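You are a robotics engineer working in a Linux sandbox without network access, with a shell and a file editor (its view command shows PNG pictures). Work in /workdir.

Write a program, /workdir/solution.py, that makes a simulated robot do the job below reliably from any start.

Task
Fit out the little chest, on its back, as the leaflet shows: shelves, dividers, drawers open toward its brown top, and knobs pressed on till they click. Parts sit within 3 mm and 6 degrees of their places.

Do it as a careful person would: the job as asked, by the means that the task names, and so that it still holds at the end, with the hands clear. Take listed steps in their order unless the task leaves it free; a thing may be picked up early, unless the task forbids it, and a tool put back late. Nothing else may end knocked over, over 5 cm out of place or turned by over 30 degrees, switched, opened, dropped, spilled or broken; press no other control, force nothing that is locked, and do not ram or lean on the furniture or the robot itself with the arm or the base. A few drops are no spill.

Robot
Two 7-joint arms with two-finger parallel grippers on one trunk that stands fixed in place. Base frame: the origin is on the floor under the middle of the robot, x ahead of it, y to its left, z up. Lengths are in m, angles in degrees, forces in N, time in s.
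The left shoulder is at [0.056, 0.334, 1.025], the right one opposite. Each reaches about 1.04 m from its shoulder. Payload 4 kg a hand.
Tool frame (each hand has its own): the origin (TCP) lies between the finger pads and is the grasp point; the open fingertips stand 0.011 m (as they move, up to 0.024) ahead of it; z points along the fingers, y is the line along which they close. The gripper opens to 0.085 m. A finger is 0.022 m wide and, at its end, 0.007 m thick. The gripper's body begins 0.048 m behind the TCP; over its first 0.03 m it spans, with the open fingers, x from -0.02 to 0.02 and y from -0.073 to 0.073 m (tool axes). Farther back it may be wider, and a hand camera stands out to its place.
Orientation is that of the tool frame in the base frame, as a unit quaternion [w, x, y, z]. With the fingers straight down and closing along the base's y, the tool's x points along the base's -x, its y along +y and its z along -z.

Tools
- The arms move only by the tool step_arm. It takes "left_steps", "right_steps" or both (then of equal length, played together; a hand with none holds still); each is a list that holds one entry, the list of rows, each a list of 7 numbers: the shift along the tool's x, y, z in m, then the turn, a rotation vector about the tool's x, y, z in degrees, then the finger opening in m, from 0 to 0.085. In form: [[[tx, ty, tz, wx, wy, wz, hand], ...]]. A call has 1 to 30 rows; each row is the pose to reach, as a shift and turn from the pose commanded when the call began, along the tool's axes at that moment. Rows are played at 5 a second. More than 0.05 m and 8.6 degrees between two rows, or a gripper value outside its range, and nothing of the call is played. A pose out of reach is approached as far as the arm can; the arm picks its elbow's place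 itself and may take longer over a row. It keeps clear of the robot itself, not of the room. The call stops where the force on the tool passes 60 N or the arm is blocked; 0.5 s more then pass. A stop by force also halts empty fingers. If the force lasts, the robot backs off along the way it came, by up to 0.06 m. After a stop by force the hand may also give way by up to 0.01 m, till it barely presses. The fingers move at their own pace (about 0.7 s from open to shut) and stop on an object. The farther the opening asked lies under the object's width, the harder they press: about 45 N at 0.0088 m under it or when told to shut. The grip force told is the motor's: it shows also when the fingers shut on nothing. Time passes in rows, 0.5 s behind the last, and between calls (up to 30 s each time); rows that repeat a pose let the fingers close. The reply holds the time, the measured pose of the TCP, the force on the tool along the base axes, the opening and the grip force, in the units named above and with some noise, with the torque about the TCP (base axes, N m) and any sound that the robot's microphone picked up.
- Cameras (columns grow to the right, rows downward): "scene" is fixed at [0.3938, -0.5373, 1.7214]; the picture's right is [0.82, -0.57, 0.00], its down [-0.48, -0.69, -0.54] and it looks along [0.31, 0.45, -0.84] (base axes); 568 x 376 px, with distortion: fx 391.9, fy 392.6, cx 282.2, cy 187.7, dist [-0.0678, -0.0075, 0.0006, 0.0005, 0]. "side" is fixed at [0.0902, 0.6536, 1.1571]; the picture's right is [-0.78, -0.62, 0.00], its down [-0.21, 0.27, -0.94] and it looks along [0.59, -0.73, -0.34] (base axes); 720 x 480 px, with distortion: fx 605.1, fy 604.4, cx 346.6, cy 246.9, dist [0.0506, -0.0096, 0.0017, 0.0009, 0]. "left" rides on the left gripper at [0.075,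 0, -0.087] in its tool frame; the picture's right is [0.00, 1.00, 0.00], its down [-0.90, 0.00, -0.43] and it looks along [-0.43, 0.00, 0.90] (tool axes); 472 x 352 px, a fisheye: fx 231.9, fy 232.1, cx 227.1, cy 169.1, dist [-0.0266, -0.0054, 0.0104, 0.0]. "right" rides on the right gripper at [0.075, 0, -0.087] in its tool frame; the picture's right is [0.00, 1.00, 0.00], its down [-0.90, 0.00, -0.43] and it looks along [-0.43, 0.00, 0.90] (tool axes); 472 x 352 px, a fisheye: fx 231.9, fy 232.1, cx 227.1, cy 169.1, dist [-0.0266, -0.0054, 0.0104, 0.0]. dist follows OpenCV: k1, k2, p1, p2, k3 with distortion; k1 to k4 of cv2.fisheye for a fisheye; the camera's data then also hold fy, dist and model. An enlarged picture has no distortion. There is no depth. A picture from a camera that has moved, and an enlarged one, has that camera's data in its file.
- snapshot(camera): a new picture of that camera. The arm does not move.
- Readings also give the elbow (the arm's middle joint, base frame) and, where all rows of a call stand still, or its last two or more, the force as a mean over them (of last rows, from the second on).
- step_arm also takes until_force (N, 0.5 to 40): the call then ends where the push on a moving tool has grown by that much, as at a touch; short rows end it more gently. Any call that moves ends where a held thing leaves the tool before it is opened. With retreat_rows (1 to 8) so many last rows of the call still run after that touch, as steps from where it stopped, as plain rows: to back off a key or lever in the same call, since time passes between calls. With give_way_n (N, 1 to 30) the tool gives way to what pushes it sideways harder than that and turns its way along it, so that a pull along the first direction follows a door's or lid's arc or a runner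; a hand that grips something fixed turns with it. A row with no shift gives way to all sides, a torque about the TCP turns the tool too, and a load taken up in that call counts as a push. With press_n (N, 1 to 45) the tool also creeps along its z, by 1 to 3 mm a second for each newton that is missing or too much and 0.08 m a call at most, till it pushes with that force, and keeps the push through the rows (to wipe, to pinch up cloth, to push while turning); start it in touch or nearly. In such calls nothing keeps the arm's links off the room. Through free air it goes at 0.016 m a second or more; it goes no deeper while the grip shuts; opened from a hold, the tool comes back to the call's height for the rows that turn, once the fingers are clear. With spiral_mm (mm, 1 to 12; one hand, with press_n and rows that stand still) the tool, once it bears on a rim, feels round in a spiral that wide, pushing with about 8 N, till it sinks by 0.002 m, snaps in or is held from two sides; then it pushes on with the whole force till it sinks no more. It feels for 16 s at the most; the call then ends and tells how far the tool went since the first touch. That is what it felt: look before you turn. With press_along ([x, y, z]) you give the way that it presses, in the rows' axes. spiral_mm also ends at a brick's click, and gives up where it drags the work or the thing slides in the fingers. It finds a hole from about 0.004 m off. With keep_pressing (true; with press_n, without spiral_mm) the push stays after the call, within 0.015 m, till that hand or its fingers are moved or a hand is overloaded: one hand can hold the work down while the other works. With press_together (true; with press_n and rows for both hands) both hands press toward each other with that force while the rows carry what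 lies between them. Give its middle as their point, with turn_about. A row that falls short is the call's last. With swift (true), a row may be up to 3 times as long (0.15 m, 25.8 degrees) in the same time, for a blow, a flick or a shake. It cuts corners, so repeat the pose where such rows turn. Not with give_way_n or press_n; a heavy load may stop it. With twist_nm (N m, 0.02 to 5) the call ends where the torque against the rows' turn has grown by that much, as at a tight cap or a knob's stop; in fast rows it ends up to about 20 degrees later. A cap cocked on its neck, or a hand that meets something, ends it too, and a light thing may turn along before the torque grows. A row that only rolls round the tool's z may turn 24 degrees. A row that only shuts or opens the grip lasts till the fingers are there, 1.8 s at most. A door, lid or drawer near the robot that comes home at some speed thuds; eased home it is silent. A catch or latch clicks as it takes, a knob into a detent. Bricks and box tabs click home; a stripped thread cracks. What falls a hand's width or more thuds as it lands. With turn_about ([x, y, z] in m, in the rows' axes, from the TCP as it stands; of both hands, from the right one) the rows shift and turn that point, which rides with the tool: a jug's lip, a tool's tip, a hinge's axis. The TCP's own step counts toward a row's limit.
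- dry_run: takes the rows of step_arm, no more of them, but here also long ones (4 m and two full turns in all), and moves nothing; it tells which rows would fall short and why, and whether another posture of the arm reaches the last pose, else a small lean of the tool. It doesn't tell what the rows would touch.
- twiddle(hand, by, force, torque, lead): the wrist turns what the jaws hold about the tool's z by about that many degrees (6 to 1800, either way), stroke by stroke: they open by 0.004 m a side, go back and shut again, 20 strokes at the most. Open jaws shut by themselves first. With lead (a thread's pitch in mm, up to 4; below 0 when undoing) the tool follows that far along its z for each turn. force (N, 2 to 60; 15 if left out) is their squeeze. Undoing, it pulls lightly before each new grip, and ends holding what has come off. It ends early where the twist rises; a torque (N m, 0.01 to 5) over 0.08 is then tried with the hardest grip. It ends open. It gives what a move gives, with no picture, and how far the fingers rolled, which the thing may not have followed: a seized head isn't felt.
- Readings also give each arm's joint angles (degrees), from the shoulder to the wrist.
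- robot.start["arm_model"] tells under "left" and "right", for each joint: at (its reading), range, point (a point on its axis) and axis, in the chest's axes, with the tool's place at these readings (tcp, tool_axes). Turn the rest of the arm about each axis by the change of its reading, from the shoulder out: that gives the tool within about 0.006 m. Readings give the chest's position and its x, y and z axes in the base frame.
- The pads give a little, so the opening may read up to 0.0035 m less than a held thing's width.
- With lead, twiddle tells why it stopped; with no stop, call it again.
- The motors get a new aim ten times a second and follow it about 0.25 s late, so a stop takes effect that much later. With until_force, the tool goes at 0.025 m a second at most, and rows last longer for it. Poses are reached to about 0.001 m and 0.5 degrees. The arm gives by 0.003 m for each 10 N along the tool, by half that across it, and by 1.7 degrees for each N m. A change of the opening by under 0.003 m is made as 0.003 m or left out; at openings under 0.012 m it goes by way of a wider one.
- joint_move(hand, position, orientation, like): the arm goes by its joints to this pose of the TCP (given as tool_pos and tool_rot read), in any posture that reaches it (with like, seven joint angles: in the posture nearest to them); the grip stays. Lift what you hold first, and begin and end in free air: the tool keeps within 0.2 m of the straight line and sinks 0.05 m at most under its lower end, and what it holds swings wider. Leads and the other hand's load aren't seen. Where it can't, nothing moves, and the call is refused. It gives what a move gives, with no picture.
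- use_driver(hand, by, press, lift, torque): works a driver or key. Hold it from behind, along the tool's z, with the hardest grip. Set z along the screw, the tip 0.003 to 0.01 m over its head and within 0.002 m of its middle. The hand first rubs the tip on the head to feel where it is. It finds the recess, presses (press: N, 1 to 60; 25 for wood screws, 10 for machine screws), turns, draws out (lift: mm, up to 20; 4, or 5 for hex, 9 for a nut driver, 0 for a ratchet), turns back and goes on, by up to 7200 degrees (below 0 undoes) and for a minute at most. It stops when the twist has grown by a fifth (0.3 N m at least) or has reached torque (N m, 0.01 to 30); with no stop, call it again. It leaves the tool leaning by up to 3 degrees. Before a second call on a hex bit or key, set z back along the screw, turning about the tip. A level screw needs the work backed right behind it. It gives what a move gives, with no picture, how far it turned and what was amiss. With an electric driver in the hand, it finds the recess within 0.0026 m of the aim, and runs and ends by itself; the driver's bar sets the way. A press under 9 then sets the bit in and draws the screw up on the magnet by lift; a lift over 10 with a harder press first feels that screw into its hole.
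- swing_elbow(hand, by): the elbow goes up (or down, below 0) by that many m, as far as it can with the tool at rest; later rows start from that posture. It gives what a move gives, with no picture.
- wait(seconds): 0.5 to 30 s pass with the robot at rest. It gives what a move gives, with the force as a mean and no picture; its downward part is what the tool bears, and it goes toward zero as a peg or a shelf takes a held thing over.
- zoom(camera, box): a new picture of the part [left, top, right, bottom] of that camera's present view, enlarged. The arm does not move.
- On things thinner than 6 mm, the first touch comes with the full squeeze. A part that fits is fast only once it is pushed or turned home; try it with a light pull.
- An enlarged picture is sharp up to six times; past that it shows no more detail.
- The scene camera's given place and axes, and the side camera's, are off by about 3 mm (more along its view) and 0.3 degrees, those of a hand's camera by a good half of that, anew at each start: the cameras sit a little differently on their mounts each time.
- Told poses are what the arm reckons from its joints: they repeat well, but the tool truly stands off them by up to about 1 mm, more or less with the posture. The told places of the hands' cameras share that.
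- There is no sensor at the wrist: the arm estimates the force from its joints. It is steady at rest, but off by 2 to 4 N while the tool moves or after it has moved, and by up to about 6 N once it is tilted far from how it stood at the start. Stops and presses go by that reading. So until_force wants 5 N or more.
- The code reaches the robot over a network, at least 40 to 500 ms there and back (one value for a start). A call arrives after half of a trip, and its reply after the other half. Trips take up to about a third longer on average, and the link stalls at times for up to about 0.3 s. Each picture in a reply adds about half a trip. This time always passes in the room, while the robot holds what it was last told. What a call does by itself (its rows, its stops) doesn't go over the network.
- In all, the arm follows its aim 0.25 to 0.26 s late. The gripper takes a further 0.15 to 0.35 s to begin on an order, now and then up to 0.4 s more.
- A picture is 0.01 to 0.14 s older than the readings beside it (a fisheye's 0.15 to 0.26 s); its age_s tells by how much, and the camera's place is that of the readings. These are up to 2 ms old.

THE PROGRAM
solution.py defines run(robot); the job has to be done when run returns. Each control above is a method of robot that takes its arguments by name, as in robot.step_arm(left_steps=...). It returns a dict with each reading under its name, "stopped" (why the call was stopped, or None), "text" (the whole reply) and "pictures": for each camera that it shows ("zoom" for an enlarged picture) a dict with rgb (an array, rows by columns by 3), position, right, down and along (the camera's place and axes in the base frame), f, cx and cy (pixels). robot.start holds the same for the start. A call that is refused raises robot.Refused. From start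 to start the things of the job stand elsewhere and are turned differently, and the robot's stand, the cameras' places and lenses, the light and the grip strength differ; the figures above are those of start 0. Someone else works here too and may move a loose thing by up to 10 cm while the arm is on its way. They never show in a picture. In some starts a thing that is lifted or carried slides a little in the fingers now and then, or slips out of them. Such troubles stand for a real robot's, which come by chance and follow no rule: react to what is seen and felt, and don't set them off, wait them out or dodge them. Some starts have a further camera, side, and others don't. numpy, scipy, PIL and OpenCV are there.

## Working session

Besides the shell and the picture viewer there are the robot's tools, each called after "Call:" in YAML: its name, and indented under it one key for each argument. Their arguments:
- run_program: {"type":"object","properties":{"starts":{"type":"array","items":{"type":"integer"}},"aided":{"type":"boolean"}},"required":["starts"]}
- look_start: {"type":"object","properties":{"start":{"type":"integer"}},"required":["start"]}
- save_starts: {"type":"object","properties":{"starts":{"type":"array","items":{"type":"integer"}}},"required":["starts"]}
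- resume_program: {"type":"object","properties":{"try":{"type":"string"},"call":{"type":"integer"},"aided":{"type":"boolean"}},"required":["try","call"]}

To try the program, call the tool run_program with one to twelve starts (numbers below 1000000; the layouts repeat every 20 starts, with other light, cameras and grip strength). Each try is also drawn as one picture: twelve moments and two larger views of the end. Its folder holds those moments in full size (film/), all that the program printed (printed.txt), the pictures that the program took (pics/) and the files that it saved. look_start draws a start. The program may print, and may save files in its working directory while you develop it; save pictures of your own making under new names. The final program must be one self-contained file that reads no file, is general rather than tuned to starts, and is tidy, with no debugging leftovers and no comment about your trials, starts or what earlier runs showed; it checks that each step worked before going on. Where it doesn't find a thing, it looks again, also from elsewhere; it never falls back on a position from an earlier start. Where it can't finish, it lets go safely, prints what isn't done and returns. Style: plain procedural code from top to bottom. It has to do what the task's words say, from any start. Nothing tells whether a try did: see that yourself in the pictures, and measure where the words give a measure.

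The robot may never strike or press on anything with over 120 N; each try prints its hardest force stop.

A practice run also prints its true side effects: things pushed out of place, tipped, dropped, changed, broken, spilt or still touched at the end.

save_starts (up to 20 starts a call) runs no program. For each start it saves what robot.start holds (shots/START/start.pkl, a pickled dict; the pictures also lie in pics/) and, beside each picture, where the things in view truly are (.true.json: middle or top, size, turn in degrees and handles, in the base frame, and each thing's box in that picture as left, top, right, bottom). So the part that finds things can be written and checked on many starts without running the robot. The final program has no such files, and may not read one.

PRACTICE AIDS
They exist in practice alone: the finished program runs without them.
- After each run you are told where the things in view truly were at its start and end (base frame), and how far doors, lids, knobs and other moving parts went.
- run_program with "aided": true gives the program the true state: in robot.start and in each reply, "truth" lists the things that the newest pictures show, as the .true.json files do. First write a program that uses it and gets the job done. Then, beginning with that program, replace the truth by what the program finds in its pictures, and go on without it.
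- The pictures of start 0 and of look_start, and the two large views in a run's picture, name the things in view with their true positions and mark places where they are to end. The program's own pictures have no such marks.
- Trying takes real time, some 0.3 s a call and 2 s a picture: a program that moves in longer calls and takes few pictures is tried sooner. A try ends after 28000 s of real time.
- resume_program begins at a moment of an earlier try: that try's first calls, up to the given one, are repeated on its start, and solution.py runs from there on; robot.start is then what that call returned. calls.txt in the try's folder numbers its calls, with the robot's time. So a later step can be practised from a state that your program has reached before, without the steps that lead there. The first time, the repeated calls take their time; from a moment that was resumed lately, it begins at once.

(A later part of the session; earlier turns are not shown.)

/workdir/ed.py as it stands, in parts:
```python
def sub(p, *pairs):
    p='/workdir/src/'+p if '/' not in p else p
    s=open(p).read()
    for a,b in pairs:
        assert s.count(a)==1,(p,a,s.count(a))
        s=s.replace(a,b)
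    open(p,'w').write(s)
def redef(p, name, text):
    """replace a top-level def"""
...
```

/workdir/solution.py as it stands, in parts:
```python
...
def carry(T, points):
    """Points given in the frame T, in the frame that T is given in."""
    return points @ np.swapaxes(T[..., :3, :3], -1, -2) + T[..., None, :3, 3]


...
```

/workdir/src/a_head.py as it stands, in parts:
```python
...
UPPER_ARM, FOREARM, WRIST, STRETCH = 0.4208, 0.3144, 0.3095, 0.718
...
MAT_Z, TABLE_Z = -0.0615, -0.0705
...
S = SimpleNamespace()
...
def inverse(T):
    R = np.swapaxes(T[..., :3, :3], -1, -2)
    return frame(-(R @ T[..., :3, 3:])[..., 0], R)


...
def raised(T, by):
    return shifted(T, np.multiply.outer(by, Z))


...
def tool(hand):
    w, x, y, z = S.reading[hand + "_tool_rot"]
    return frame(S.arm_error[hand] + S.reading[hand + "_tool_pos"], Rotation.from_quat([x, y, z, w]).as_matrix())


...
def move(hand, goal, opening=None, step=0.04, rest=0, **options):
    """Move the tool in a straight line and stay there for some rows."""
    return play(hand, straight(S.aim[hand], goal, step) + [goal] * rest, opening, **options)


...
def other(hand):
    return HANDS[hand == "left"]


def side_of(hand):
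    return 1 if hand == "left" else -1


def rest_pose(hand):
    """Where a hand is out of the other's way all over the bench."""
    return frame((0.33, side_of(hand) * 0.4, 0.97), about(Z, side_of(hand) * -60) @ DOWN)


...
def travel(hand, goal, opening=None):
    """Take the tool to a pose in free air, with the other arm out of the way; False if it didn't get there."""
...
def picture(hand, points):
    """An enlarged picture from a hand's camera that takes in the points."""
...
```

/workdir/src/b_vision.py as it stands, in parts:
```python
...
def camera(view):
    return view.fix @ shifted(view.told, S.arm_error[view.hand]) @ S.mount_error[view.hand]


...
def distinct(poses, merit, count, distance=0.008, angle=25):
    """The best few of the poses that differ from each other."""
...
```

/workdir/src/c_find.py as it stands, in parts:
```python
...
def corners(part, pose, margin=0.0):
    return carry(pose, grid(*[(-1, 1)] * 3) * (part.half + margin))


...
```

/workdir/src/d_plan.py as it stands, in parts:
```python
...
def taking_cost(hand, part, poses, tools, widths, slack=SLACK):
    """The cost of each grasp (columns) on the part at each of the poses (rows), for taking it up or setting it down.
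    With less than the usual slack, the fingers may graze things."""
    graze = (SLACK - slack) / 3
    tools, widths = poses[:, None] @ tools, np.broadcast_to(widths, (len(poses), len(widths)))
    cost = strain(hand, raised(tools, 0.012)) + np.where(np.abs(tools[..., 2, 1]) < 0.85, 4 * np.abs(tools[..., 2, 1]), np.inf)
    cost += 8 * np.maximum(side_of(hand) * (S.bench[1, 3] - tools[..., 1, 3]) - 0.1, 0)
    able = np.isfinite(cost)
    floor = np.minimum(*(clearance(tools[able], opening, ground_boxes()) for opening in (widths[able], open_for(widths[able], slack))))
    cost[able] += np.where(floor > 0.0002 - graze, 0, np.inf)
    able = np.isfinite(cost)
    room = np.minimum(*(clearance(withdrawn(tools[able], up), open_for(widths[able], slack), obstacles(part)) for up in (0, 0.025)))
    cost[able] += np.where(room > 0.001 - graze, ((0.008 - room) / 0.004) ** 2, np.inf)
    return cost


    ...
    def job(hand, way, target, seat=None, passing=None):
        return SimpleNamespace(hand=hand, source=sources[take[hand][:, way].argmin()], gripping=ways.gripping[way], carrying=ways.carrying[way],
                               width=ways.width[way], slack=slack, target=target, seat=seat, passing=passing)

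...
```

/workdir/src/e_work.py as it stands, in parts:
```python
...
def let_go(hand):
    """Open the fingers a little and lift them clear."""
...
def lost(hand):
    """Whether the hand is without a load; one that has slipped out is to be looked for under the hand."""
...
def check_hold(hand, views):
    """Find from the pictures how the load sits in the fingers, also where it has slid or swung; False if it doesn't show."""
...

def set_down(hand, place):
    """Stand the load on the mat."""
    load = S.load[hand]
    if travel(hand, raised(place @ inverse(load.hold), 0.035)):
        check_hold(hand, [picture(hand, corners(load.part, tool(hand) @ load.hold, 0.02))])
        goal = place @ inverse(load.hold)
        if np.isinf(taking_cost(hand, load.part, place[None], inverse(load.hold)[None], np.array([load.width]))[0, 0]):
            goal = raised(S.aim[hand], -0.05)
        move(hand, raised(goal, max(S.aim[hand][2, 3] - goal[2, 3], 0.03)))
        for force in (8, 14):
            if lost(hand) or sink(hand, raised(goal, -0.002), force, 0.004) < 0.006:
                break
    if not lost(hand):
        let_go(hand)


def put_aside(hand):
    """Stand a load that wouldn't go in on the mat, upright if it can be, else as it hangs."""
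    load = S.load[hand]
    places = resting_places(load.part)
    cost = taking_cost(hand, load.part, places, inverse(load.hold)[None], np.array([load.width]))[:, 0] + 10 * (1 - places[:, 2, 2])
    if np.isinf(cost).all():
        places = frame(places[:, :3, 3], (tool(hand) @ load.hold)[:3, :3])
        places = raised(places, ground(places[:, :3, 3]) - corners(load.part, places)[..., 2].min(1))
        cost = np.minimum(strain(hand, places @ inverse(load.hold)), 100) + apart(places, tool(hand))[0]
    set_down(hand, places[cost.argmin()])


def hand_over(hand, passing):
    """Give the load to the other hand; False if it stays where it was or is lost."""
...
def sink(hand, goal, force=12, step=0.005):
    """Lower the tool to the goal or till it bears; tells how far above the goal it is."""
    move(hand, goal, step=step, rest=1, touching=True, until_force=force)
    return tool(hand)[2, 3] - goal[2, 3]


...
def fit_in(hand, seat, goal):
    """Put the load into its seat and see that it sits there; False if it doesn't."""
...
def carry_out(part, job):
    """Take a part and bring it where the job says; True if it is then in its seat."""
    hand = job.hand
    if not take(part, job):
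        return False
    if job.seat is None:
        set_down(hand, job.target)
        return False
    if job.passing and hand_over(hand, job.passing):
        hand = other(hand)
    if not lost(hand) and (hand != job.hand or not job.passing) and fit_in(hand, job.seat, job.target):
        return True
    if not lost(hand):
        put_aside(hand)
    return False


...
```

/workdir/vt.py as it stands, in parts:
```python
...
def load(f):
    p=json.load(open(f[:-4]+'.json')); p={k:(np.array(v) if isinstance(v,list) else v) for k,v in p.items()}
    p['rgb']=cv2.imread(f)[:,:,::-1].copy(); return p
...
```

```bash
cd /workdir && cat src/b_vision.py
```

```text
# ---------------------------------------------------------------- how things look

# Middle hue, spread of hue, least and most saturation.
HUES = {"red": (2, 11, 0.3, 1), "yellow": (50, 11, 0.6, 1), "green": (126, 22, 0.26, 1), "blue": (222, 18, 0.17, 1),
        "purple": (271, 22, 0.17, 1), "pink": (333, 17, 0.14, 1), "wood": (33, 16, 0.24, 0.68)}
CREAM, BEVEL = np.array([1.04, 1.0, 0.915]), 0.0005


def line(start, end, first, second, radius=0.0, crease=True):
    """Samples of an edge between faces with the normals given: point, direction, normals, rounding, whether it is a crease."""
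    start, end = np.array(start, float), np.array(end, float)
    length = np.linalg.norm(end - start)
    share = np.linspace(0.0012 / length, 1 - 0.0012 / length, max(int(length / 0.0022), 2))[:, None]
    return [np.r_[point, (end - start) / length, first, second, radius, crease] for point in start + share * (end - start)]


def box_edges(low, high):
    edges, middle, half = [], (low + high) / 2, (high - low) / 2
    for k in range(3):
        along, a, b = np.roll(np.eye(3), -k, 0)
        for first, second in ((a, b), (a, -b), (-a, b), (-a, -b)):
            edges += line(middle + (first + second - along) * half, middle + (first + second + along) * half, first, second, BEVEL)
    return edges


def drum_edges(radius, low, high, ends, bevel=0.0002):
    """The outline of an upright cylinder, with the rims of the ends named."""
    edges = []
    for R in about(Z, np.arange(0, 360, 90)):
        corner = R @ (X + Y) * radius
        edges += line(corner + low * Z, corner + high * Z, R @ X, R @ Y, radius, False)
    for R in about(Z, np.linspace(0, 360, int(12 + 3000 * radius), endpoint=False)):
        edges += [np.r_[R @ X * radius + (high if end > 0 else low) * Z, R @ Y, R @ X, end * Z, bevel, True] for end in ends]
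    return edges


def box_faces(low, high, colour, spacing=0.007, weight=1.0):
    """Samples of a box's faces: point, normal and area, with the colour's name."""
    low, high = np.array(low, float), np.array(high, float)
    counts = np.ceil((high - low) / spacing).astype(int)
    middles = [a + (b - a) * (np.arange(n) + 0.5) / n for a, b, n in zip(low, high, counts)]
    faces = []
    for k in range(3):
        for side, level in ((-1, low[k]), (1, high[k])):
            points = grid(*[[level] if i == k else middles[i] for i in range(3)])
            area = np.prod(np.delete(high - low, k)) / len(points) * weight
            faces += [(np.r_[point, side * np.eye(3)[k], area], colour) for point in points]
    return faces


def shape(edges, faces, boxes):
    """A thing's looks, with the samples shuffled so that any part of them is spread all over it."""
    order = np.random.default_rng(0).permutation
    edges, faces = order(np.array(edges)), [faces[i] for i in order(len(faces))]
    patches = np.array([face for face, _ in faces])
    names, colours = np.unique([colour for _, colour in faces], return_inverse=True)
    return SimpleNamespace(edge=edges[:, :3], along=edges[:, 3:6], first=edges[:, 6:9], second=edges[:, 9:12],
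                           radius=edges[:, 12:13], crease=edges[:, 13] > 0, face=patches[:, :3], normal=patches[:, 3:6],
                           area=patches[:, 6] / patches[:, 6].sum(), names=names, colour=colours, boxes=boxes)


def chest_shape():
    edges, faces = [], []
    rows = [-INNER[0]] + [x + side * GROOVE for x, _ in sorted(SHELF_PLACES) for side in (-1, 1)] + [INNER[0]]
    edges += line((-OUTER[0], -OUTER[1], 0), (-OUTER[0], OUTER[1], 0), Z, -X)
    for side in (-1, 1):
        edges += line((side * INNER[0], -INNER[1], 0), (side * INNER[0], INNER[1], 0), Z, -side * X)
        edges += line((-OUTER[0], side * OUTER[1], 0), (OUTER[0], side * OUTER[1], 0), Z, side * Y)
        for k, (a, b) in enumerate(zip(rows, rows[1:])):
            y = side * (GROOVE_END if k % 2 else INNER[1])
            edges += line((a, y, 0), (b, y, 0), Z, -side * Y)
        for k, x in enumerate(rows[1:-1]):
            edges += line((x, side * INNER[1], 0), (x, side * GROOVE_END, 0), Z, -X if k % 2 else X)
        for x, y in DIVIDER_PLACES:
            edges += line((x - 0.021, y + side * GROOVE, -DEPTH), (x + 0.021, y + side * GROOVE, -DEPTH), Z, -side * Y)
        faces += box_faces((side * 0.076 - 0.004, -0.09, -0.01), (side * 0.076 + 0.004, 0.09, 0), "white", 0.01)
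        faces += box_faces((-0.07, side * 0.0865 - 0.004, -0.01), (0.07, side * 0.0865 + 0.004, 0), "white", 0.01)
    faces += box_faces((0.083, -0.095, -0.01), (0.087, 0.095, 0.002), "wood", 0.01, 4)
    return shape(edges, [face for face in faces if face[0][5] > 0], [])


def board_shape(half, racked):
    """A board; one in its rack is sunk in it, lit on top and shaded on its sides."""
    low = racked * RACK * Z - half
    faces = box_faces(low, half, "shaded" if racked else "wood", 0.008)
    if racked:
        faces = [face for face in faces if face[0][5] == 0] + [face for face in box_faces(low, half, "lit", 0.003, 5) if face[0][5] > 0]
    return shape(box_edges(low, half), faces, [(np.eye(4), half)])


def rack_shape(half, slots):
    """A rack, by the rims of its slots and its outer edges."""
    edges = box_edges(-half, half)
    for T, size in slots:
        for along, out in ((X, Y), (X, -Y), (Y, X), (Y, -X)):
            edges += line(T[:3, 3] + (out + Z - along) * size, T[:3, 3] + (out + Z + along) * size, Z, -out)
    return shape(edges, box_faces(-half, half, "wood", 0.05), [])


def drawer_shape(half, colour):
    w, d, h = half
    joint = h - PLATE
    edges = box_edges(-half, half) + drum_edges(PEG_RADIUS, h, h + PEG_HEIGHT, (1,), 0.0012)
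    for side in (-1, 1):
        edges += line((-w, side * d, joint), (w, side * d, joint), side * Y, side * Y)
        edges += line((side * w, -d, joint), (side * w, d, joint), side * X, side * X)
        edges += line((side * (w - WALL), d, WALL - h), (side * (w - WALL), d, joint), Y, Y)
    edges += line((WALL - w, d, WALL - h), (w - WALL, d, WALL - h), Y, Y)
    faces = [face for face in box_faces((-w, -d, joint), half, colour, 0.006, 2.5) if face[0][5] >= 0]
    faces += [face for face in box_faces(-half, (w, d, joint), "wood", 0.01) if face[0][5] <= 0]
    return shape(edges, faces, [(np.eye(4), half)])


def knob_shape():
    top = KNOB[2] / 2
    neck = top - HEAD_HEIGHT
    edges = drum_edges(HEAD_RADIUS, neck, top - DOME, (-1, 1)) + drum_edges(STEM_RADIUS, -top, neck, (-1,))
    edges += [np.r_[R @ X * PEG_RADIUS - top * Z, R @ Y, -Z, -Z, 0, True] for R in about(Z, np.arange(0, 360, 24))]
    outline = np.array([(0.0045, -top), (0.0067, -top), (0.0067, neck), (0.0084, neck), (0.0084, top - DOME), (0.0055, top - 0.001), (0, top)])
    faces = []
    for R, (start, end) in product(about(Z, np.arange(0, 360, 30)), zip(outline, outline[1:])):
        for radius, height in start + np.outer((0.2, 0.8), end - start):
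            out, up = unit(end - start)[::-1] * (1, -1)
            faces.append((np.r_[R @ (radius, 0, height), R @ (out, 0, up), radius * np.linalg.norm(end - start)], "white"))
    boxes = [box((-0.96 * radius, -0.26 * radius, low), (0.96 * radius, 0.26 * radius, high), frame(R=R))
             for radius, low, high in ((HEAD_RADIUS, neck, top - DOME), (STEM_RADIUS, -top, neck), (0.006, 0, top - 0.001))
             for R in about(Z, np.arange(0, 180, 30))]
    return shape(edges, faces, boxes)


# ---------------------------------------------------------------- reading pictures

def camera(view):
    return view.fix @ shifted(view.told, S.arm_error[view.hand]) @ S.mount_error[view.hand]


def hand_boxes(view):
    return hand_at(view.fix @ shifted(view.told, S.arm_error[view.hand]) @ inverse(S.mount[view.hand]), view.opening)


def covered(view, boxes, height, grow=0.0):
    """1 for the pixels that meet one of the boxes on their way down to that height, 0 for the others."""
    rows, columns = view.rgb.shape[:2]
    pixels, T = grid(np.arange(2, rows, 4), np.arange(2, columns, 4))[:, ::-1], camera(view)
    rays = np.c_[(pixels - view.centre) / view.f, np.ones(len(pixels))] @ T[:3, :3].T
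    ends = T[:3, 3] + rays * ((T[2, 3] - height) / np.maximum(-rays[:, 2], 0.05))[:, None]
    return cv2.resize(np.float32(hidden(T[:3, 3], ends, boxes, grow)).reshape(-1, len(range(2, columns, 4))), (columns, rows))


def unhidden(view):
    """1 for the pixels that the hand and the room's things leave free, 0 for the others."""
    if "free" not in view.maps:
        room = [] if S.bench is None else room_boxes()
        view.maps["free"] = 1 - np.maximum(covered(view, hand_boxes(view), 0, 0.001), covered(view, room, NOMINAL_RIM))
    return view.maps["free"]


def discount(view, boxes, lines, distance):
    """Have a picture's edges not count at points on known lines, and its plain colours count little on known boxes."""
    T = camera(view)
    row, column, inside = pixel_index(view, carry(inverse(T), lines[~hidden(T[:3, 3], lines, boxes, -0.001)]))
    view.known_edges[row[inside], column[inside]] = 1
    view.known_edges = cv2.dilate(view.known_edges, np.ones((2 * round(0.001 * view.f / distance) + 1,) * 2))
    view.known_faces, view.maps = covered(view, boxes, 0), {}


def balance(view):
    """Take the colour cast of a hand's camera from a picture of the cream chest on its green mat."""
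    pixels = shades(view).reshape(-1, 3)
    pixels = pixels[(pixels.max(1) < 250) & (pixels.max(1) > 60) & (pixels.min(1) > 0.7 * pixels.max(1))]
    if len(pixels) > 1000:
        tints = pixels / pixels[:, 1:2]
        cream = np.median(tints[np.argsort(-tints.sum(1))[len(tints) // 25:len(tints) // 5]], 0)
        gain = np.clip(CREAM / cream, 0.88, 1.12)
        S.gain[view.hand] = gain / gain.min()


def paint(view, colour):
    """1 for the pixels of a colour, -1 for others, 0 where glare or the hand hides it."""
    if colour not in view.maps:
        rgb = np.float32(np.minimum(shades(view) * S.gain[view.hand] / 255, 1))
        hue, saturation, value = cv2.split(cv2.cvtColor(rgb, cv2.COLOR_RGB2HSV))
        greenish = rgb @ (-0.8, 1, -0.2) / (value + 0.01)
        white = np.where((saturation < 0.21) & (value > 0.3), np.clip((0.048 - greenish) / 0.015, -1, 1), -1)
        if colour == "white":
            found = white
        elif colour in ("lit", "shaded"):
            wood = np.float32(paint(view, "wood") > 0)
            around = [cv2.GaussianBlur(image, (0, 0), 0.05 * view.f) + 1e-6 for image in (wood * value, wood)]
            light = np.tanh(7 * (value * around[1] / around[0] - 1))
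            found = np.where(wood > 0, light if colour == "lit" else -light, -1)
        else:
            middle, spread, least, most = HUES[colour]
            least = np.where(value > 0.78, min(least, 0.2), least)
            match = (np.abs((hue - middle + 180) % 360 - 180) < spread) & (saturation > least) & (saturation <= most)
            found = np.where(match & (value > 0.06), 1, np.where((white > 0.5) & (colour != "wood"), 0.4, -1))
        if colour in ("white", "wood"):
            found = np.minimum(found, 1 - 0.7 * view.known_faces)
        view.maps[colour] = np.float32(found) * unhidden(view)
    return view.maps[colour]


def shades(view):
    """The picture without its finest grain."""
    if "shades" not in view.maps:
        view.maps["shades"] = cv2.GaussianBlur(np.float32(view.rgb), (0, 0), 0.7)
    return view.maps["shades"]


def ridges(view, blur):
    """The edges of the picture as vectors of twice their angle, spread over so many pixels."""
    level = int(np.clip(np.round(2 * np.log2(max(blur, 1))), 0, 8))
    if level not in view.maps:
        across, down = (cv2.Sobel(np.log(shades(view) + 40), -1, k, 1 - k, scale=0.125) for k in (1, 0))
        xx, yy, xy = (across * across).mean(2), (down * down).mean(2), (across * down).mean(2)
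        power = xx + yy
        scale = unhidden(view) * (1 - view.known_edges) / (cv2.dilate(power, np.ones((3, 3))) + 0.02 ** 2)
        sigma = 2 ** (level / 2)
        spread = cv2.GaussianBlur(np.dstack([(xx - yy) * scale, 2 * xy * scale]), (0, 0), sigma)
        view.maps[level] = np.tanh(spread * (0.5 + sigma))
    return view.maps[level]


def pixel_index(view, local):
    """Rows and columns of points given in the camera's frame, and whether they lie in the picture."""
    pixels = np.rint(local[..., :2] / np.maximum(local[..., 2:], 0.01) * view.f + view.centre).astype(int)
    inside = np.clip(pixels, 0, np.array(view.rgb.shape[1::-1]) - 1)
    return inside[..., 1], inside[..., 0], (inside == pixels).all(-1)


def likeness(looks, poses, views, blur, most=300):
    """How well a thing at each of the poses agrees with the pictures' colours and edges."""
    total, count = np.zeros((2, len(poses)))
    creases = np.flatnonzero(looks.crease)[:most]
    edge, along, first, second = (a[creases] for a in (looks.edge, looks.along, looks.first, looks.second))
    face, normal, area, colour = (a[:most] for a in (looks.face, looks.normal, looks.area, looks.colour))
    for view in views:
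        row, column, inside = pixel_index(view, carry(inverse(camera(view)), poses[:, :3, 3]))
        if len(views) > 1 and not inside.any():
            continue
        count += inside * unhidden(view)[row, column]
        paints = np.array([paint(view, name) for name in looks.names])
        distance = np.linalg.norm(poses[:, :3, 3].mean(0) - camera(view)[:3, 3])
        directions = ridges(view, blur * view.f / distance)
        for start in range(0, len(poses), 500):
            T = inverse(camera(view)) @ poses[start:start + 500]
            eye = inverse(T)[:, :3, 3]
            local, way = carry(T, edge), along @ np.swapaxes(T[:, :3, :3], 1, 2)
            du, dv = (way[..., k] - local[..., k] / np.maximum(local[..., 2], 0.01) * way[..., 2] for k in (0, 1))
            row, column, inside = pixel_index(view, local)
            seen = inside & ((eye @ first.T > dot(edge, first)) | (eye @ second.T > dot(edge, second)))
            found, length = directions[row, column], np.hypot(du, dv) + 1e-6
            sharp = (found[..., 0] * (dv * dv - du * du) - found[..., 1] * 2 * du * dv) / length ** 2
            row, column, inside = pixel_index(view, carry(T, face))
            facing = np.maximum(eye @ normal.T - dot(face, normal), 0) / np.linalg.norm(eye, axis=1)[:, None]
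            total[start:start + 500] += (2 * (seen * np.minimum(length, 1) * (sharp - 0.1)).mean(1)
                                         + 2 * (inside * facing * paints[colour, row, column]) @ area / area.sum())
    return total / np.maximum(count, min(len(views), 2))


def edges_seen(looks, pose, view, reach, blockers):
    """For each visible sample of a thing's edges: its place, the way across it, how far off the picture has it, and a weight."""
    T = camera(view)
    eye = carry(inverse(pose), T[None, :3, 3])[0]
    sight = unit(eye - looks.edge + looks.radius * (looks.first + looks.second))
    a, b = dot(sight, looks.first)[:, None], dot(sight, looks.second)[:, None]
    bulge = np.where(a * b < 0, unit(np.abs(b) * looks.first + np.abs(a) * looks.second), unit(looks.first + looks.second))
    own = looks.edge + looks.radius * (bulge - looks.first - looks.second)
    seen = (np.maximum(a, b)[:, 0] > 0.04) & (looks.crease | (a * b < 0)[:, 0])
    seen &= ~hidden(eye, own + 0.0006 * bulge + 0.001 * sight, looks.boxes)
    points, along = carry(pose, own[seen]), looks.along[seen] @ pose[:3, :3].T
    local = carry(inverse(T), points)
    pixels = local[:, :2] / np.maximum(local[:, 2:], 0.01) * view.f + view.centre
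    across = np.cross(along, unit(points - T[:3, 3]))
    seen = ((pixels > 3) & (pixels < np.array(view.rgb.shape[1::-1]) - 4)).all(1) & (np.linalg.norm(across, axis=1) > 0.25)
    seen &= ~hidden(T[:3, 3], points, hand_boxes(view) + blockers, 0.0005) & (view.known_edges[pixel_index(view, local)[:2]] == 0)
    points, pixels, depth, across = points[seen], pixels[seen], local[seen, 2], unit(across[seen])
    if not len(points):
        return SimpleNamespace(points=points, across=across, offset=depth, weight=depth, pixel=depth, bloom=depth, pixels=pixels)
    slope = (across @ T[:3, :3])[:, :2]
    pixel = depth / view.f * np.linalg.norm(slope, axis=1)
    normal = unit(slope)
    span = max(reach / np.median(pixel), 1.5)
    steps = np.arange(-np.ceil(span) - 1, np.ceil(span) + 1.1, 0.5)
    profile = 0
    for aside in (-2, -1, 0, 1, 2):
        probe = np.float32((pixels + aside * normal[:, ::-1] * (1, -1))[:, None] + steps[:, None] * normal[:, None])
        profile = profile + cv2.remap(shades(view), probe[..., 0], probe[..., 1], cv2.INTER_CUBIC, borderMode=cv2.BORDER_REPLICATE) / 5
    rise = np.sqrt(((profile[:, 2:] - profile[:, :-2]) ** 2).mean(2))
    before, here, after = rise[:, :-2], rise[:, 1:-1], rise[:, 2:]
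    offsets = steps[2:-2] + 0.25 * np.clip((before - after) / np.minimum(before - 2 * here + after, -1e-9), -1, 1)
    contrast = here / (profile[:, 2:-2].mean(2) + 40)
    contrast *= (here >= before) & (here > after) & (contrast > 0.009)
    rows, best = np.arange(len(points)), (contrast / (contrast + 0.05) * np.exp(-0.7 * (offsets / span) ** 2)).argmax(1)
    burnt = np.clip((profile - 235) / 18, 0, 1).mean(2)
    bloom = burnt[rows, np.maximum(best - 3, 0)] - burnt[rows, np.minimum(best + 7, len(steps) - 1)]
    contrast = contrast[rows, best]
    return SimpleNamespace(points=points, across=across, offset=offsets[rows, best] * pixel, pixel=pixel, bloom=bloom * pixel,
                           weight=contrast ** 2 / (contrast ** 2 + 0.018 ** 2), pixels=pixels)


def levers(found, T):
    """How a small shift and turn along the axes of the frame T move the edges across themselves."""
    across = found.across @ T[:3, :3]
    return np.c_[across, np.radians(np.cross(carry(inverse(T), found.points), across))]


def nudge(step):
    return frame(step[..., :3], turn(step[..., 3:]))


def difference(A, B):
    """The shift and turn from A to B along the axes of A."""
    T = inverse(A) @ B
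    return np.concatenate([T[..., :3, 3], turn_of(T[..., :3, :3])], -1)


def gathered(found, *names):
    return [np.concatenate([getattr(f, name) for f in found]) for name in names]


def solve(lever, found, prior, spread, reach):
    """The step that puts the edges where the pictures have them; stray edges count little."""
    offset, weight, pixel, bloom = gathered(found, "offset", "weight", "pixel", "bloom")
    lever, prior, spread = np.c_[lever, bloom], np.r_[prior, 0.3], np.r_[spread, 0.3]
    noise = np.hypot(0.0003, 0.8 * pixel)
    step = np.zeros(len(spread))
    for width in reach * np.array([2, 1, 0.7, 0.5, 0.4]):
        trust = weight / noise ** 2 / (1 + ((offset - lever @ step) / np.maximum(width, 0.5 * noise)) ** 2)
        step = np.linalg.solve((lever.T * trust) @ lever + np.diag(spread ** -2.0), (lever.T * trust) @ offset + prior / spread ** 2)
    log_solve(step, offset - lever @ step, weight, pixel)  #DBG
    return step[:-1]


def support(found):
    """The share of the edges in sight that the pictures bear out."""
    offset, weight, pixel, bloom = gathered(found, "offset", "weight", "pixel", "bloom")
    return (weight * np.exp(-((offset - 0.4 * bloom) / np.hypot(0.0005, pixel)) ** 2)).sum() / (len(offset) + 5)


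def fit(looks, pose, views, spread, blockers=(), expected=None, reaches=(0.002, 0.0012, 0.0008, 0.0006)):
    """A thing's pose from its edges, held near the expected one by the spread, and the edges' support."""
    expected = pose if expected is None else expected
    for reach in reaches:
        found = [edges_seen(looks, pose, view, reach, list(blockers)) for view in views]
        lever = np.concatenate([levers(f, pose) for f in found])
        pose = pose @ nudge(solve(lever, found, difference(pose, expected), np.array(spread), reach))
    return pose, support([edges_seen(looks, pose, view, reaches[-1], list(blockers)) for view in views])


def polish(looks, pose, views, spread, blockers, expected=None):
    """Like fit, but with further starts round the best pose for as long as the edges' support is weak."""
    expected = pose if expected is None else expected
    random = np.random.default_rng(3)
    best = fit(looks, pose, views, spread, blockers, expected)
    for _ in range(16):
        if best[1] > 0.8:
            break
        start = best[0] @ nudge(0.5 * random.normal(size=6) * spread)
        best = max(best, fit(looks, start, views, spread, blockers, expected, (0.005, 0.003, 0.002, 0.001, 0.0006)), key=lambda found: found[1])
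    return best


def home_in(looks, pose, views, spread, rounds=(0.003, 0.002, 0.0013, 0.001)):
    """The likeliest pose near a given one, by ever closer samples."""
    random = np.random.default_rng(1)
    middle, width = np.zeros(6), np.array(spread, float)
    for blur in rounds:
        steps = np.r_[[middle], middle + random.normal(size=(160, 6)) * width]
        merit = likeness(looks, pose @ nudge(steps), views, blur, 160) - 0.004 * ((steps / spread) ** 2).sum(1)
        best = steps[np.argsort(-merit)[:10]]
        middle, width = best[:5].mean(0), 0.6 * best.std(0) + 0.25 * width
    return pose @ nudge(middle)


def distinct(poses, merit, count, distance=0.008, angle=25):
    """The best few of the poses that differ from each other."""
    kept = []
    poses = poses[np.argsort(-merit)]
    while len(poses) and len(kept) < count:
        kept.append(poses[0])
        far, turned_by = apart(poses, poses[0])
        poses = poses[(far > distance) | (turned_by > angle)]
    return kept


def sift(looks, poses, views, blur, allowed, count, distance):
    """The few likeliest of very many poses, among those that are allowed."""
    for most, kept in ((25, 3000), (80, 400)):
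        if len(poses) > kept:
            poses = poses[np.argsort(-likeness(looks, poses, views, blur, most))[:kept]]
        if allowed:
            poses = poses[allowed(poses)]
    return distinct(poses, likeness(looks, poses, views, blur), count, distance) if len(poses) else []


def triangulate(points, views):
    """Those of the points at which three pictures agree on an edge, and the edges' directions."""
    normals, middle = np.zeros((len(points), 0, 3)), points.mean(0)
    for view in views:
        T = camera(view)
        local = carry(inverse(T), points)
        row, column, inside = pixel_index(view, local)
        ridge = ridges(view, 0.0007 * view.f / np.linalg.norm(middle - T[:3, 3]))[row, column]
        kept = inside & (np.linalg.norm(ridge, axis=1) > 0.3)
        angle = np.arctan2(ridge[kept, 1], ridge[kept, 0]) / 2
        normal = unit(np.cross(np.c_[-np.sin(angle), np.cos(angle), 0 * angle], local[kept])) @ T[:3, :3].T
        points, normals = points[kept], np.concatenate([normals[kept], normal[:, None]], 1)
    _, spread, axes = np.linalg.svd(normals)
    kept = (spread[:, 2] < 0.05) & (spread[:, 1] > 0.2)
    return points[kept], axes[kept, 2]


def coloured(points, views, colour, least=0.5):
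    """In how many of the pictures each point has the colour."""
    count = np.zeros(points.shape[:-1])
    for view in views:
        row, column, inside = pixel_index(view, carry(inverse(camera(view)), points))
        count += inside & (paint(view, colour)[row, column] > least)
    return count
```

```bash
cd /workdir && ls runs | tail -60 | tr '\n' ' '; grep -c "meet the other" runs/01[0-4]*/log.txt | grep -v ':0'; python3 - <<'E'
import pickle, glob, numpy as np
rows=[]
for f in sorted(glob.glob('runs/01[1-4]*/views.pkl')):
    d=pickle.load(open(f,'rb'))
    for v in d['views']:
        for h,s in (('left',1),('right',-1)):
            T=v['tools'][h]; w=T[:3,3]-0.3095*T[:3,2]
            rest=np.array([0.33,-s*0.4])
            seg=np.linspace(T[:2,3],w[:2],8)
            rows.append((np.linalg.norm(seg-rest,axis=1).min(), -s*T[1,3], -s*w[1], f[5:16], v['n'], h))
rows.sort()
seen=set()
for r in rows[:60]:
    if (r[3],round(r[0],2)) in seen: continue
    seen.add((r[3],round(r[0],2))); print("%.3f %.3f %.3f"%r[:3], r[3:])
E
```

```text
006_start12 006_start16 006_start17 007_start0 007_start13 007_start16 007_start6 008_start21 008_start22 008_start23 008_start24 008_start25 008_start26 008_start27 008_start28 008_start29 008_start32 008_start33 008_start36 009_start24 009_start25 010_start23 011_start40 011_start41 011_start42 011_start43 011_start44 011_start47 011_start50 011_start51 011_start52 011_start54 011_start55 011_start57 012_start60 012_start61 012_start62 012_start65 012_start66 012_start68 012_start69 012_start73 012_start76 012_start78 013_start60 013_start63 013_start64 013_start67 013_start70 013_start71 013_start74 013_start75 013_start77 013_start79 014_start40 014_start42 014_start54 014_start60 014_start62 014_start74 runs/014_start74/log.txt:3
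0.092 0.181 0.313 ('013_start71', 184, 'left')
0.139 0.173 0.281 ('012_start76', 137, 'left')
0.148 0.158 0.298 ('013_start63', 162, 'right')
0.149 0.121 0.261 ('014_start62', 23, 'left')
0.156 0.164 0.304 ('012_start66', 172, 'right')
0.157 0.216 0.250 ('013_start71', 110, 'left')
0.162 0.132 0.238 ('013_start63', 198, 'left')
0.168 0.137 0.244 ('012_start66', 90, 'left')
0.184 0.217 0.243 ('011_start51', 134, 'right')
0.191 0.259 0.235 ('011_start51', 57, 'right')
0.212 0.114 0.222 ('013_start77', 155, 'left')
0.225 0.276 0.211 ('013_start67', 89, 'right')
0.228 0.100 0.201 ('012_start66', 93, 'left')
0.228 0.129 0.174 ('012_start76', 198, 'left')
0.232 0.087 0.194 ('013_start64', 100, 'left')
0.233 0.071 0.177 ('012_start78', 132, 'left')
0.241 0.057 0.163 ('012_start66', 70, 'right')
0.241 0.097 0.203 ('013_start71', 141, 'left')
0.241 -0.078 0.164 ('014_start62', 25, 'right')
0.245 0.284 0.199 ('014_start54', 18, 'right')
0.245 0.250 0.184 ('014_start42', 18, 'right')
0.250 0.070 0.177 ('013_start64', 93, 'left')
0.250 0.139 0.171 ('012_start76', 1, 'left')
0.251 0.138 0.171 ('012_start73', 1, 'left')
0.252 0.249 0.122 ('013_start63', 161, 'right')
0.256 0.121 0.147 ('013_start79', 77, 'left')
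0.258 0.247 0.174 ('013_start70', 53, 'right')
0.259 0.246 0.171 ('011_start50', 56, 'right')
0.259 0.120 0.147 ('012_start73', 83, 'left')
0.264 0.215 0.173 ('011_start54', 55, 'left')
0.266 0.214 0.172 ('013_start74', 86, 'left')
0.266 0.069 0.146 ('013_start64', 88, 'left')
0.268 0.056 0.162 ('013_start75', 56, 'left')
0.273 0.128 0.128 ('012_start73', 96, 'left')
0.275 0.138 0.171 ('014_start54', 6, 'right')
0.276 0.140 0.173 ('013_start74', 6, 'right')
0.276 0.140 0.172 ('014_start74', 6, 'right')
0.276 0.139 0.171 ('013_start77', 1, 'left')
0.277 0.139 0.169 ('011_start54', 6, 'right')
0.277 0.128 0.117 ('012_start76', 142, 'left')
0.277 0.037 0.144 ('011_start51', 151, 'left')
0.278 0.125 0.126 ('012_start73', 161, 'left')
0.278 0.137 0.169 ('011_start57', 1, 'left')
0.279 0.244 0.112 ('014_start62', 26, 'right')
0.281 0.137 0.168 ('012_start68', 6, 'right')
0.285 0.031 0.137 ('013_start71', 206, 'left')
0.291 0.086 0.112 ('012_start68', 82, 'left')
0.292 0.155 0.151 ('011_start40', 67, 'right')
0.292 0.156 0.151 ('013_start60', 74, 'right')
0.292 0.016 0.124 ('012_start61', 16, 'right')
0.296 0.140 0.161 ('012_start73', 136, 'right')
0.300 0.100 0.100 ('012_start76', 186, 'left')
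0.304 0.049 0.104 ('011_start47', 0, 'left')
0.304 0.138 0.031 ('013_start63', 184, 'right')
```

```bash
cd /workdir && grep -n "^\[10[3-6]" runs/014_start74/log.txt | cut -c1-260; grep -n "JOB" runs/014_start74/log.txt | cut -c1-200; cat ed.py; sed -n 1,60p dev.py
```

```text
151:[103  276.9 c186.3]    . r n24 [0.557 0.294 0.961] err [ 19.8 -26.3  -3.3] 4.6 F [1.9, 0.2, -2.8] M [0.02, -0.52, 0.01] w60.7 q [33, 43, 35, 58, -87] ey0.06   ['right hand out of reach, approached as far as the arm can: row 24 (row 24: the arm would meet t
152:[103  276.9 c186.3] REFUSED it found no way there; nothing moved
153:[105  279.3 c186.3]    . r n24 [0.557 0.294 0.96 ] err [ 19.8 -26.2 103.4] 4.6 F [1.1, 0.8, -2.4] M [0.0, -0.57, -0.04] w60.7 q [33, 43, 35, 58, -87] ey0.06   ['right hand out of reach, approached as far as the arm can: row 1 (row 1: the arm would meet the
154:[106  280.9 c186.3]    . r n1 [0.557 0.294 0.96 ] err [0.  0.  0.1] 0.0 F [1.0, 0.1, -1.9] M [0.05, -0.6, 0.02] w67.2 q [33, 43, 35, 58, -87] ey0.06 T  ['heard: thud']
70:[ 38  118.5 c159.4] JOB purple right cost 0 w6 tilt 25,25 STAGE [ 640.8 -180.1  799.2] [   0.    0. -150.]
112:[ 69  200.8 c180.0] JOB purple right cost 0 w70 tilt 25,25 STAGE [ 640.8 -180.1  790. ] [  90.    0. -150.]
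137:[ 90  248.2 c186.0] JOB purple right cost 0 w60 tilt 25,65 STAGE [560.8 319.9 848.6] [-90.  90.   0.]
195:[133  355.9 c235.1] JOB purple left cost 0 w42 tilt 58,35 STAGE [580.8 419.9 848.6] [-90. -90.   0.]
221:[154  419.1 c237.2] JOB purple left cost 0 w42 tilt 65,25 seat [581.8  99.9 811.3] [ -0.   0. -90.]
def sub(p, *pairs):
    p='/workdir/src/'+p if '/' not in p else p
    s=open(p).read()
    for a,b in pairs:
        assert s.count(a)==1,(p,a,s.count(a))
        s=s.replace(a,b)
    open(p,'w').write(s)
def redef(p, name, text):
    """replace a top-level def"""
    import re
    p='/workdir/src/'+p; s=open(p).read()
    i=s.index('\ndef %s('%name)+1
    m=re.search(r'\n\n\n(?=\S)',s[i:]); j=i+m.start()+1 if m else len(s)
    text=text.strip('\n')
    s=s[:i]+(text+'\n'+s[j:] if text else s[j+2:])
    open(p,'w').write(s)
import sys, glob, pickle, json, time
import numpy as np, cv2
from types import SimpleNamespace
from truth import truth
from room import cen
from mont import mont
def lib(files=None):
    files=files or sorted(f for f in glob.glob('/workdir/src/[a-y]_*.py'))
    g={}
    import types
    m=types.ModuleType('sol')
    for f in files: exec(compile(open(f).read(),f,'exec'),m.__dict__)
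    exec(compile(open('/workdir/src/z_debug.py').read(),'z_debug','exec'),m.__dict__)
    return m
def load_run(m,run):
    d=pickle.load(open(f'/workdir/runs/{run}/views.pkl','rb'))
    files=sorted(glob.glob(f'/workdir/runs/{run}/pics/*zoom.png'),key=lambda f:int(f.split('/')[-1].split('_')[0]))
    V=[]
    for v,f in zip(d['views'],files):
        v=SimpleNamespace(**v); v.rgb=cv2.imread(f)[:,:,::-1].copy(); v.maps={}; v.fix=np.eye(4); v.file=f; v.known_edges,v.known_faces=np.zeros((2,*v.rgb.shape[:2]),np.float32); V.append(v)
    S=m.S; S.mount=d['mount']; S.shoulder=d['shoulder']
    S.mount_error={h:np.eye(4) for h in m.HANDS}; S.arm_error={h:np.zeros(3) for h in m.HANDS}
    S.gain={h:np.ones(3) for h in m.HANDS}
    S.load={h:None for h in m.HANDS}; S.parts=[]; S.racks={}; S.rounds=0; S.clicked=False; S.chest=S.bench=None
    return V,d
def draw(m,v,items,scale=2,blockers=[]):
    im=cv2.resize(v.rgb[:,:,::-1],None,fx=scale,fy=scale,interpolation=cv2.INTER_CUBIC)
    for looks,pose in items:
        f=m.edges_seen(looks,pose,v,0.0006,blockers)
        for p,o,w,px in zip(f.pixels,f.offset,f.weight,f.pixel):
            good=w*np.exp(-(o/np.hypot(.0005,px))**2)>0.4
            c=((p+.5)*scale-.5)*16
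            cv2.circle(im,(int(c[0]),int(c[1])),14,(255,255,0) if good else (0,0,255),-1,cv2.LINE_AA,4)
    return im
def calib(m,V,s,idx=(2,4,6,8)):
    S=m.S; S.chest_looks=m.chest_shape(); S.chest=m.frame(cen(s)+[0,0,.8305])
    sup=m.calibrate([V[i] for i in idx]); S.bench=m.level(S.chest); return sup
def restore(m,run):
    V,d=load_run(m,run); S=m.S
    S.mount_error,S.arm_error,S.chest,S.bench=d['mount_error'],d['arm_error'],d['chest'],d['bench']
    S.chest_looks=m.chest_shape(); S.seats=m.leaflet(); S.parts=[m.new_part(x.name) for x in S.seats]
    m.LOG.append(sys.stdout)
    for i in (3,7): m.balance(V[i])
    return V
def at_view(m,v):
    S=m.S; S.racks={}
    for name,c,yaw in (('shelf',(.110,.245,0),90),('divider',(.010,.19,0),0)):
        B=[p for p in S.parts if p.name==name]
        for b in B: b.slot=v.racks[name] if isinstance(v.racks,dict) and name in v.racks else m.frame(S.chest[:3,3]+c,m.about(m.Z,yaw))
        S.racks[name]=m.new_rack(B)
    for p,(n,pose,placed,handled) in zip(S.parts,v.parts):
        p.pose,p.placed=pose,placed
        if p.kind=='board': p.racked=not handled; p.looks=m.board_shape(p.half,not handled)
    for s in S.seats:
        s.part=next((p for p in S.parts if p.placed and p.name==s.name and m.apart(p.pose,s.pose)[0]<.01),None)
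    S.load={h:l and SimpleNamespace(part=S.parts[l[0]],hold=l[1],width=l[2]) for h,l in v.load.items()}
    S.reading={'time':0}
    for h in m.HANDS:
        q=m.Rotation.from_matrix(v.tools[h][:3,:3]).as_quat()
        S.reading.update({h+'_tool_pos':v.tools[h][:3,3]-S.arm_error[h],h+'_tool_rot':[q[3],*q[:3]],h+'_grip_width':v.widths[h]})
```

```bash
cd /workdir && python3 - <<'E'
from ed import *
sub('d_plan.py', ('''    cost += 8 * np.maximum(side_of(hand) * (S.bench[1, 3] - tools[..., 1, 3]) - 0.1, 0)
''','''    cost += 8 * np.maximum(side_of(hand) * (S.bench[1, 3] - tools[..., 1, 3]) - 0.1, 0)
    wrists = tools[..., :2, 3] - WRIST * tools[..., :2, 2]
    cost[np.linalg.norm(wrists - rest_pose(other(hand))[:2, 3], axis=-1) < 0.23] = np.inf
'''))
redef('e_work.py','set_down','''
def set_down(hand, place):
    """Stand the load on the mat; it stays in the hand if the arm doesn't get there."""
    load = S.load[hand]
    if travel(hand, raised(place @ inverse(load.hold), 0.035)):
        check_hold(hand, [picture(hand, corners(load.part, tool(hand) @ load.hold, 0.02))])
        goal = place @ inverse(load.hold)
        if np.isinf(taking_cost(hand, load.part, place[None], inverse(load.hold)[None], np.array([load.width]))[0, 0]):
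            goal = raised(S.aim[hand], -0.05)
        move(hand, raised(goal, max(S.aim[hand][2, 3] - goal[2, 3], 0.03)))
        lay_down(hand, raised(goal, -0.002))
''')
sub('e_work.py', ('''def set_down(hand, place):''','''def lay_down(hand, goal):
    """Lower the load to the tool's goal or till it bears, and let it go."""
    for force in (8, 14):
        if lost(hand) or sink(hand, goal, force, 0.004) < 0.008:
            break
    if not lost(hand):
        let_go(hand)


def set_down(hand, place):'''),
('''    set_down(hand, places[cost.argmin()])
''','''    for place in distinct(places, -cost, 3, 0.05, 180):
        if not lost(hand):
            set_down(hand, place)
    lay_down(hand, raised(S.aim[hand], S.bench[2, 3] + TABLE_Z - S.aim[hand][2, 3]))
'''),
('''        set_down(hand, job.target)
        return False
    if job.passing and hand_over(hand, job.passing):
        hand = other(hand)
    if not lost(hand) and (hand != job.hand or not job.passing) and fit_in(hand, job.seat, job.target):
        return True
''','''        set_down(hand, job.target)
    elif not job.passing or hand_over(hand, job.passing):
        hand = other(hand) if job.passing else hand
        if not lost(hand) and fit_in(hand, job.seat, job.target):
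            return True
'''))
E
sed -i 's/^DROP = .*/DROP = 0/' src/z_debug.py; grep -n "def sink" -A4 src/e_work.py; grep -n "def carry_out" -A18 src/e_work.py
```

```text
238:def sink(hand, goal, force=12, step=0.005):
239-    """Lower the tool to the goal or till it bears; tells how far above the goal it is."""
240-    move(hand, goal, step=step, rest=1, touching=True, until_force=force)
241-    return tool(hand)[2, 3] - goal[2, 3]
242-
403:def carry_out(part, job):
404-    """Take a part and bring it where the job says; True if it is then in its seat."""
405-    hand = job.hand
406-    if not take(part, job):
407-        return False
408-    if job.seat is None:
409-        set_down(hand, job.target)
410-    elif not job.passing or hand_over(hand, job.passing):
411-        hand = other(hand) if job.passing else hand
412-        if not lost(hand) and fit_in(hand, job.seat, job.target):
413-            return True
414-    if not lost(hand):
415-        put_aside(hand)
416-    return False
417-
418-
419-def fill_one(name):
420-    """Fit one more part of that name into a free seat; False if that fails time and again."""
421-    seats = [seat for seat in S.seats if seat.name == name and seat.part is None]
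```

```bash
cd /workdir && python3 - <<'E'
from ed import *
sub('e_work.py', ("sink(hand, goal, force, 0.004) < 0.008","sink(hand, goal, force, 0.004) < 0.006"))
sub('b_vision.py', (", bloom=depth, pixels=pixels)", ", bloom=depth)"), ("contrast ** 2 + 0.018 ** 2), pixels=pixels)", "contrast ** 2 + 0.018 ** 2))"))
sub('/workdir/dev.py', ("        for p,o,w,px in zip(f.pixels,","        L=m.carry(m.inverse(m.camera(v)),f.points); pixels=L[:,:2]/L[:,2:]*v.f+v.centre\n        for p,o,w,px in zip(pixels,"))
E
./build.sh final; awk 'length>140 {print NR": "length": "$0}' solution.py | cut -c1-230; awk 'length>120' solution.py | wc -l
```

```text
2095 solution.py
298: 158:     cost = (lean / 35) ** 2 + 0.3 * (arm.roll / 150) ** 2 + (arm.roll / 150) ** 4 + np.maximum(arm.stretch - 0.69, 0) * 20 + np.maximum(40 - arm.bend, 0) / 20
392: 152:         stopped = heed(S.robot.joint_move(hand=hand, position=(goal[:3, 3] - S.arm_error[hand]).tolist(), orientation=[w, x, y, z], like=like.tolist()))
659: 143:     outline = np.array([(0.0045, -top), (0.0067, -top), (0.0067, neck), (0.0084, neck), (0.0084, top - DOME), (0.0055, top - 0.001), (0, top)])
899: 144:         best = max(best, fit(looks, start, views, spread, blockers, expected, (0.005, 0.003, 0.002, 0.001, 0.0006)), key=lambda found: found[1])
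1101: 144:     return SimpleNamespace(pose=pose, backing=backing, alike=alike, flat=flat, merit=(backing + 0.4 * alike + 0.03 * flat) * vacant(part, pose))
1121: 142:     return [settle(part, home_in(part.looks, pose, views, leeway(part, pose, flat)), views, flat) for pose in poses for flat in (True, False)]
1234: 171:     pose, backing = fit(rack.looks, rack.pose, views, (0.003, 0.003, 0.0003, 0.05, 0.05, 1.5), chest_boxes(S.chest) + loose_boxes(), reaches=(0.004, 0.002, 0.001, 0.0006))
1265: 153:         view = look(side_hands(part.spot)[:1], part.spot, size + 0.025, 0.185 + size, toward) or look(HANDS, part.spot, size + 0.025, 0.2 + size, toward)
1438: 143:     sides = [(Y, about(Y, quarter + tilt) @ Z, (tilt / 30) ** 2 + 1.5 * (quarter != 0)) for quarter, tilt in product(range(0, 360, 90), TILTS)]
1551: 145:         poses = frame(S.chest[:3, 3] + (-0.03, 0, 0.16), turn(grid([0], (-15, 0, 15), (-30, -15, 0, 15, 30))) @ np.array([np.cross(y, z), y, z]))
1569: 144:         return SimpleNamespace(hand=hand, source=sources[take[hand][:, way].argmin()], gripping=ways.gripping[way], carrying=ways.carrying[way],
1770: 141:     if not travel(hand, passing.pose @ inverse(load.hold)) or not cross(taker, passing.pose @ passing.grasp @ back, open_for(passing.width)):
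81
```

```bash
cd /workdir && for f in src/[a-e]_*.py; do grep -v '#DBG$' $f | awk -v f=$f 'length>130 {print f": "length": "$0}' | cut -c5-230; done
```

```text
a_head.py: 132:     for angles, axis, length in zip(np.linspace(first, last, 25).T, (Z, Y, Z, Y, Z, Y, Z), (0, UPPER_ARM, 0, FOREARM, 0, WRIST, 0)):
a_head.py: 158:     cost = (lean / 35) ** 2 + 0.3 * (arm.roll / 150) ** 2 + (arm.roll / 150) ** 4 + np.maximum(arm.stretch - 0.69, 0) * 20 + np.maximum(40 - arm.bend, 0) / 20
a_head.py: 152:         stopped = heed(S.robot.joint_move(hand=hand, position=(goal[:3, 3] - S.arm_error[hand]).tolist(), orientation=[w, x, y, z], like=like.tolist()))
a_head.py: 135:     least, most = (max(lens["cx"] - limit, 0), 0), (min(lens["cx"] + limit, columns - 1), min(lens["cy"] + 0.62 * lens["f"], rows - 1))
b_vision.py: 131:             edges += line(middle + (first + second - along) * half, middle + (first + second + along) * half, first, second, BEVEL)
b_vision.py: 136:         faces = [face for face in faces if face[0][5] == 0] + [face for face in box_faces(low, half, "lit", 0.003, 5) if face[0][5] > 0]
b_vision.py: 143:     outline = np.array([(0.0045, -top), (0.0067, -top), (0.0067, neck), (0.0084, neck), (0.0084, top - DOME), (0.0055, top - 0.001), (0, top)])
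b_vision.py: 135:         profile = profile + cv2.remap(shades(view), probe[..., 0], probe[..., 1], cv2.INTER_CUBIC, borderMode=cv2.BORDER_REPLICATE) / 5
b_vision.py: 133:         step = np.linalg.solve((lever.T * trust) @ lever + np.diag(spread ** -2.0), (lever.T * trust) @ offset + prior / spread ** 2)
b_vision.py: 144:         best = max(best, fit(looks, start, views, spread, blockers, expected, (0.005, 0.003, 0.002, 0.001, 0.0006)), key=lambda found: found[1])
c_find.py: 138:         return S.chest @ nudge(steps[:6]), dict(zip(HANDS, nudge(steps[6:18].reshape(2, 6)))), dict(zip(HANDS, (steps[18:], -steps[18:])))
c_find.py: 132:     half = np.array({"shelf": SHELF, "divider": DIVIDER, "knob": KNOB}.get(name) or (widths[name], DRAWER_DEPTH, DRAWER_HEIGHT)) / 2
c_find.py: 131:     return SimpleNamespace(name=name, kind=kind, half=half, looks=looks, colour={"board": "wood", "knob": "white"}.get(kind, name),
c_find.py: 137:     return (gap(carry(poses, core), around(part) + room_boxes(), 0.002) > 0.0005) & (ends[..., 2].min(-1) > ground(ends).min(-1) - 0.003)
c_find.py: 135:         return frame(spots[:, None] - height * Z, about(Z, np.arange(0, 360, 30 if abs(R[2, 2]) < 0.5 else 360)) @ R).reshape(-1, 4, 4)
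c_find.py: 144:     return SimpleNamespace(pose=pose, backing=backing, alike=alike, flat=flat, merit=(backing + 0.4 * alike + 0.03 * flat) * vacant(part, pose))
c_find.py: 134:     poses = [pose for R in stances for pose in sift(part.looks, guesses(part, views, R, near), views, blur, lambda T: vacant(part, T),
c_find.py: 142:     return [settle(part, home_in(part.looks, pose, views, leeway(part, pose, flat)), views, flat) for pose in poses for flat in (True, False)]
c_find.py: 132:     rim, inside = (carry(part.pose, np.r_[grid((inset - w, w - inset), [side * d], heights), grid(widths, [side * d], [inset - h])])
c_find.py: 171:     pose, backing = fit(rack.looks, rack.pose, views, (0.003, 0.003, 0.0003, 0.05, 0.05, 1.5), chest_boxes(S.chest) + loose_boxes(), reaches=(0.004, 0.002, 0.001, 0.0006))
c_find.py: 153:         view = look(side_hands(part.spot)[:1], part.spot, size + 0.025, 0.185 + size, toward) or look(HANDS, part.spot, size + 0.025, 0.2 + size, toward)
d_plan.py: 143:     sides = [(Y, about(Y, quarter + tilt) @ Z, (tilt / 30) ** 2 + 1.5 * (quarter != 0)) for quarter, tilt in product(range(0, 360, 90), TILTS)]
d_plan.py: 135:     floor = np.minimum(*(clearance(tools[able], opening, ground_boxes()) for opening in (widths[able], open_for(widths[able], slack))))
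d_plan.py: 132:     room = np.minimum(*(clearance(withdrawn(tools[able], up), open_for(widths[able], slack), obstacles(part)) for up in (0, 0.025)))
d_plan.py: 134:     """For a board that one hand has in a grasp: a cost, the grasp in which the other hand can take it over, and its pose for that."""
d_plan.py: 145:         poses = frame(S.chest[:3, 3] + (-0.03, 0, 0.16), turn(grid([0], (-15, 0, 15), (-30, -15, 0, 15, 30))) @ np.array([np.cross(y, z), y, z]))
d_plan.py: 138:         effort = strain(hand, poses @ grasp) + np.maximum(strain(taker, poses @ second), strain(taker, poses @ second @ frame(-0.08 * Z)))
d_plan.py: 144:         return SimpleNamespace(hand=hand, source=sources[take[hand][:, way].argmin()], gripping=ways.gripping[way], carrying=ways.carrying[way],
d_plan.py: 133:     """Poses of the shut fingers beside a part, and the shift by which they can push it to a freer and nearer spot; or None twice."""
d_plan.py: 134:         room = np.minimum(*(clearance(T, np.zeros(len(T)), obstacles(part) + ground_boxes()) for T in (poses, shifted(poses, shift))))
e_work.py: 137:         poses = (T @ pinch @ frame(slides[:, None], about(Y, np.arange(-90, 90.1, step))) @ inverse(pinch) @ load.hold).reshape(-1, 4, 4)
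e_work.py: 132:     cost = taking_cost(hand, load.part, places, inverse(load.hold)[None], np.array([load.width]))[:, 0] + 10 * (1 - places[:, 2, 2])
e_work.py: 141:     if not travel(hand, passing.pose @ inverse(load.hold)) or not cross(taker, passing.pose @ passing.grasp @ back, open_for(passing.width)):
e_work.py: 132:     return min((part for part in S.parts if part.kind == "drawer" and part.placed), key=lambda part: apart(part.pose, seat.pose)[0])
e_work.py: 138:         rows = straight(S.aim[hand], back) + straight(back, above, 0.007) + list(raised(aim, height + np.array([0.003, 0, -PECK, -PECK])))
e_work.py: 131:             lean = 0.007 if pose is None else dot(place.pose[:3, 3] - pose[:3, 3], push) - divider.half[2] * dot(pose[:3, 2], push)
```

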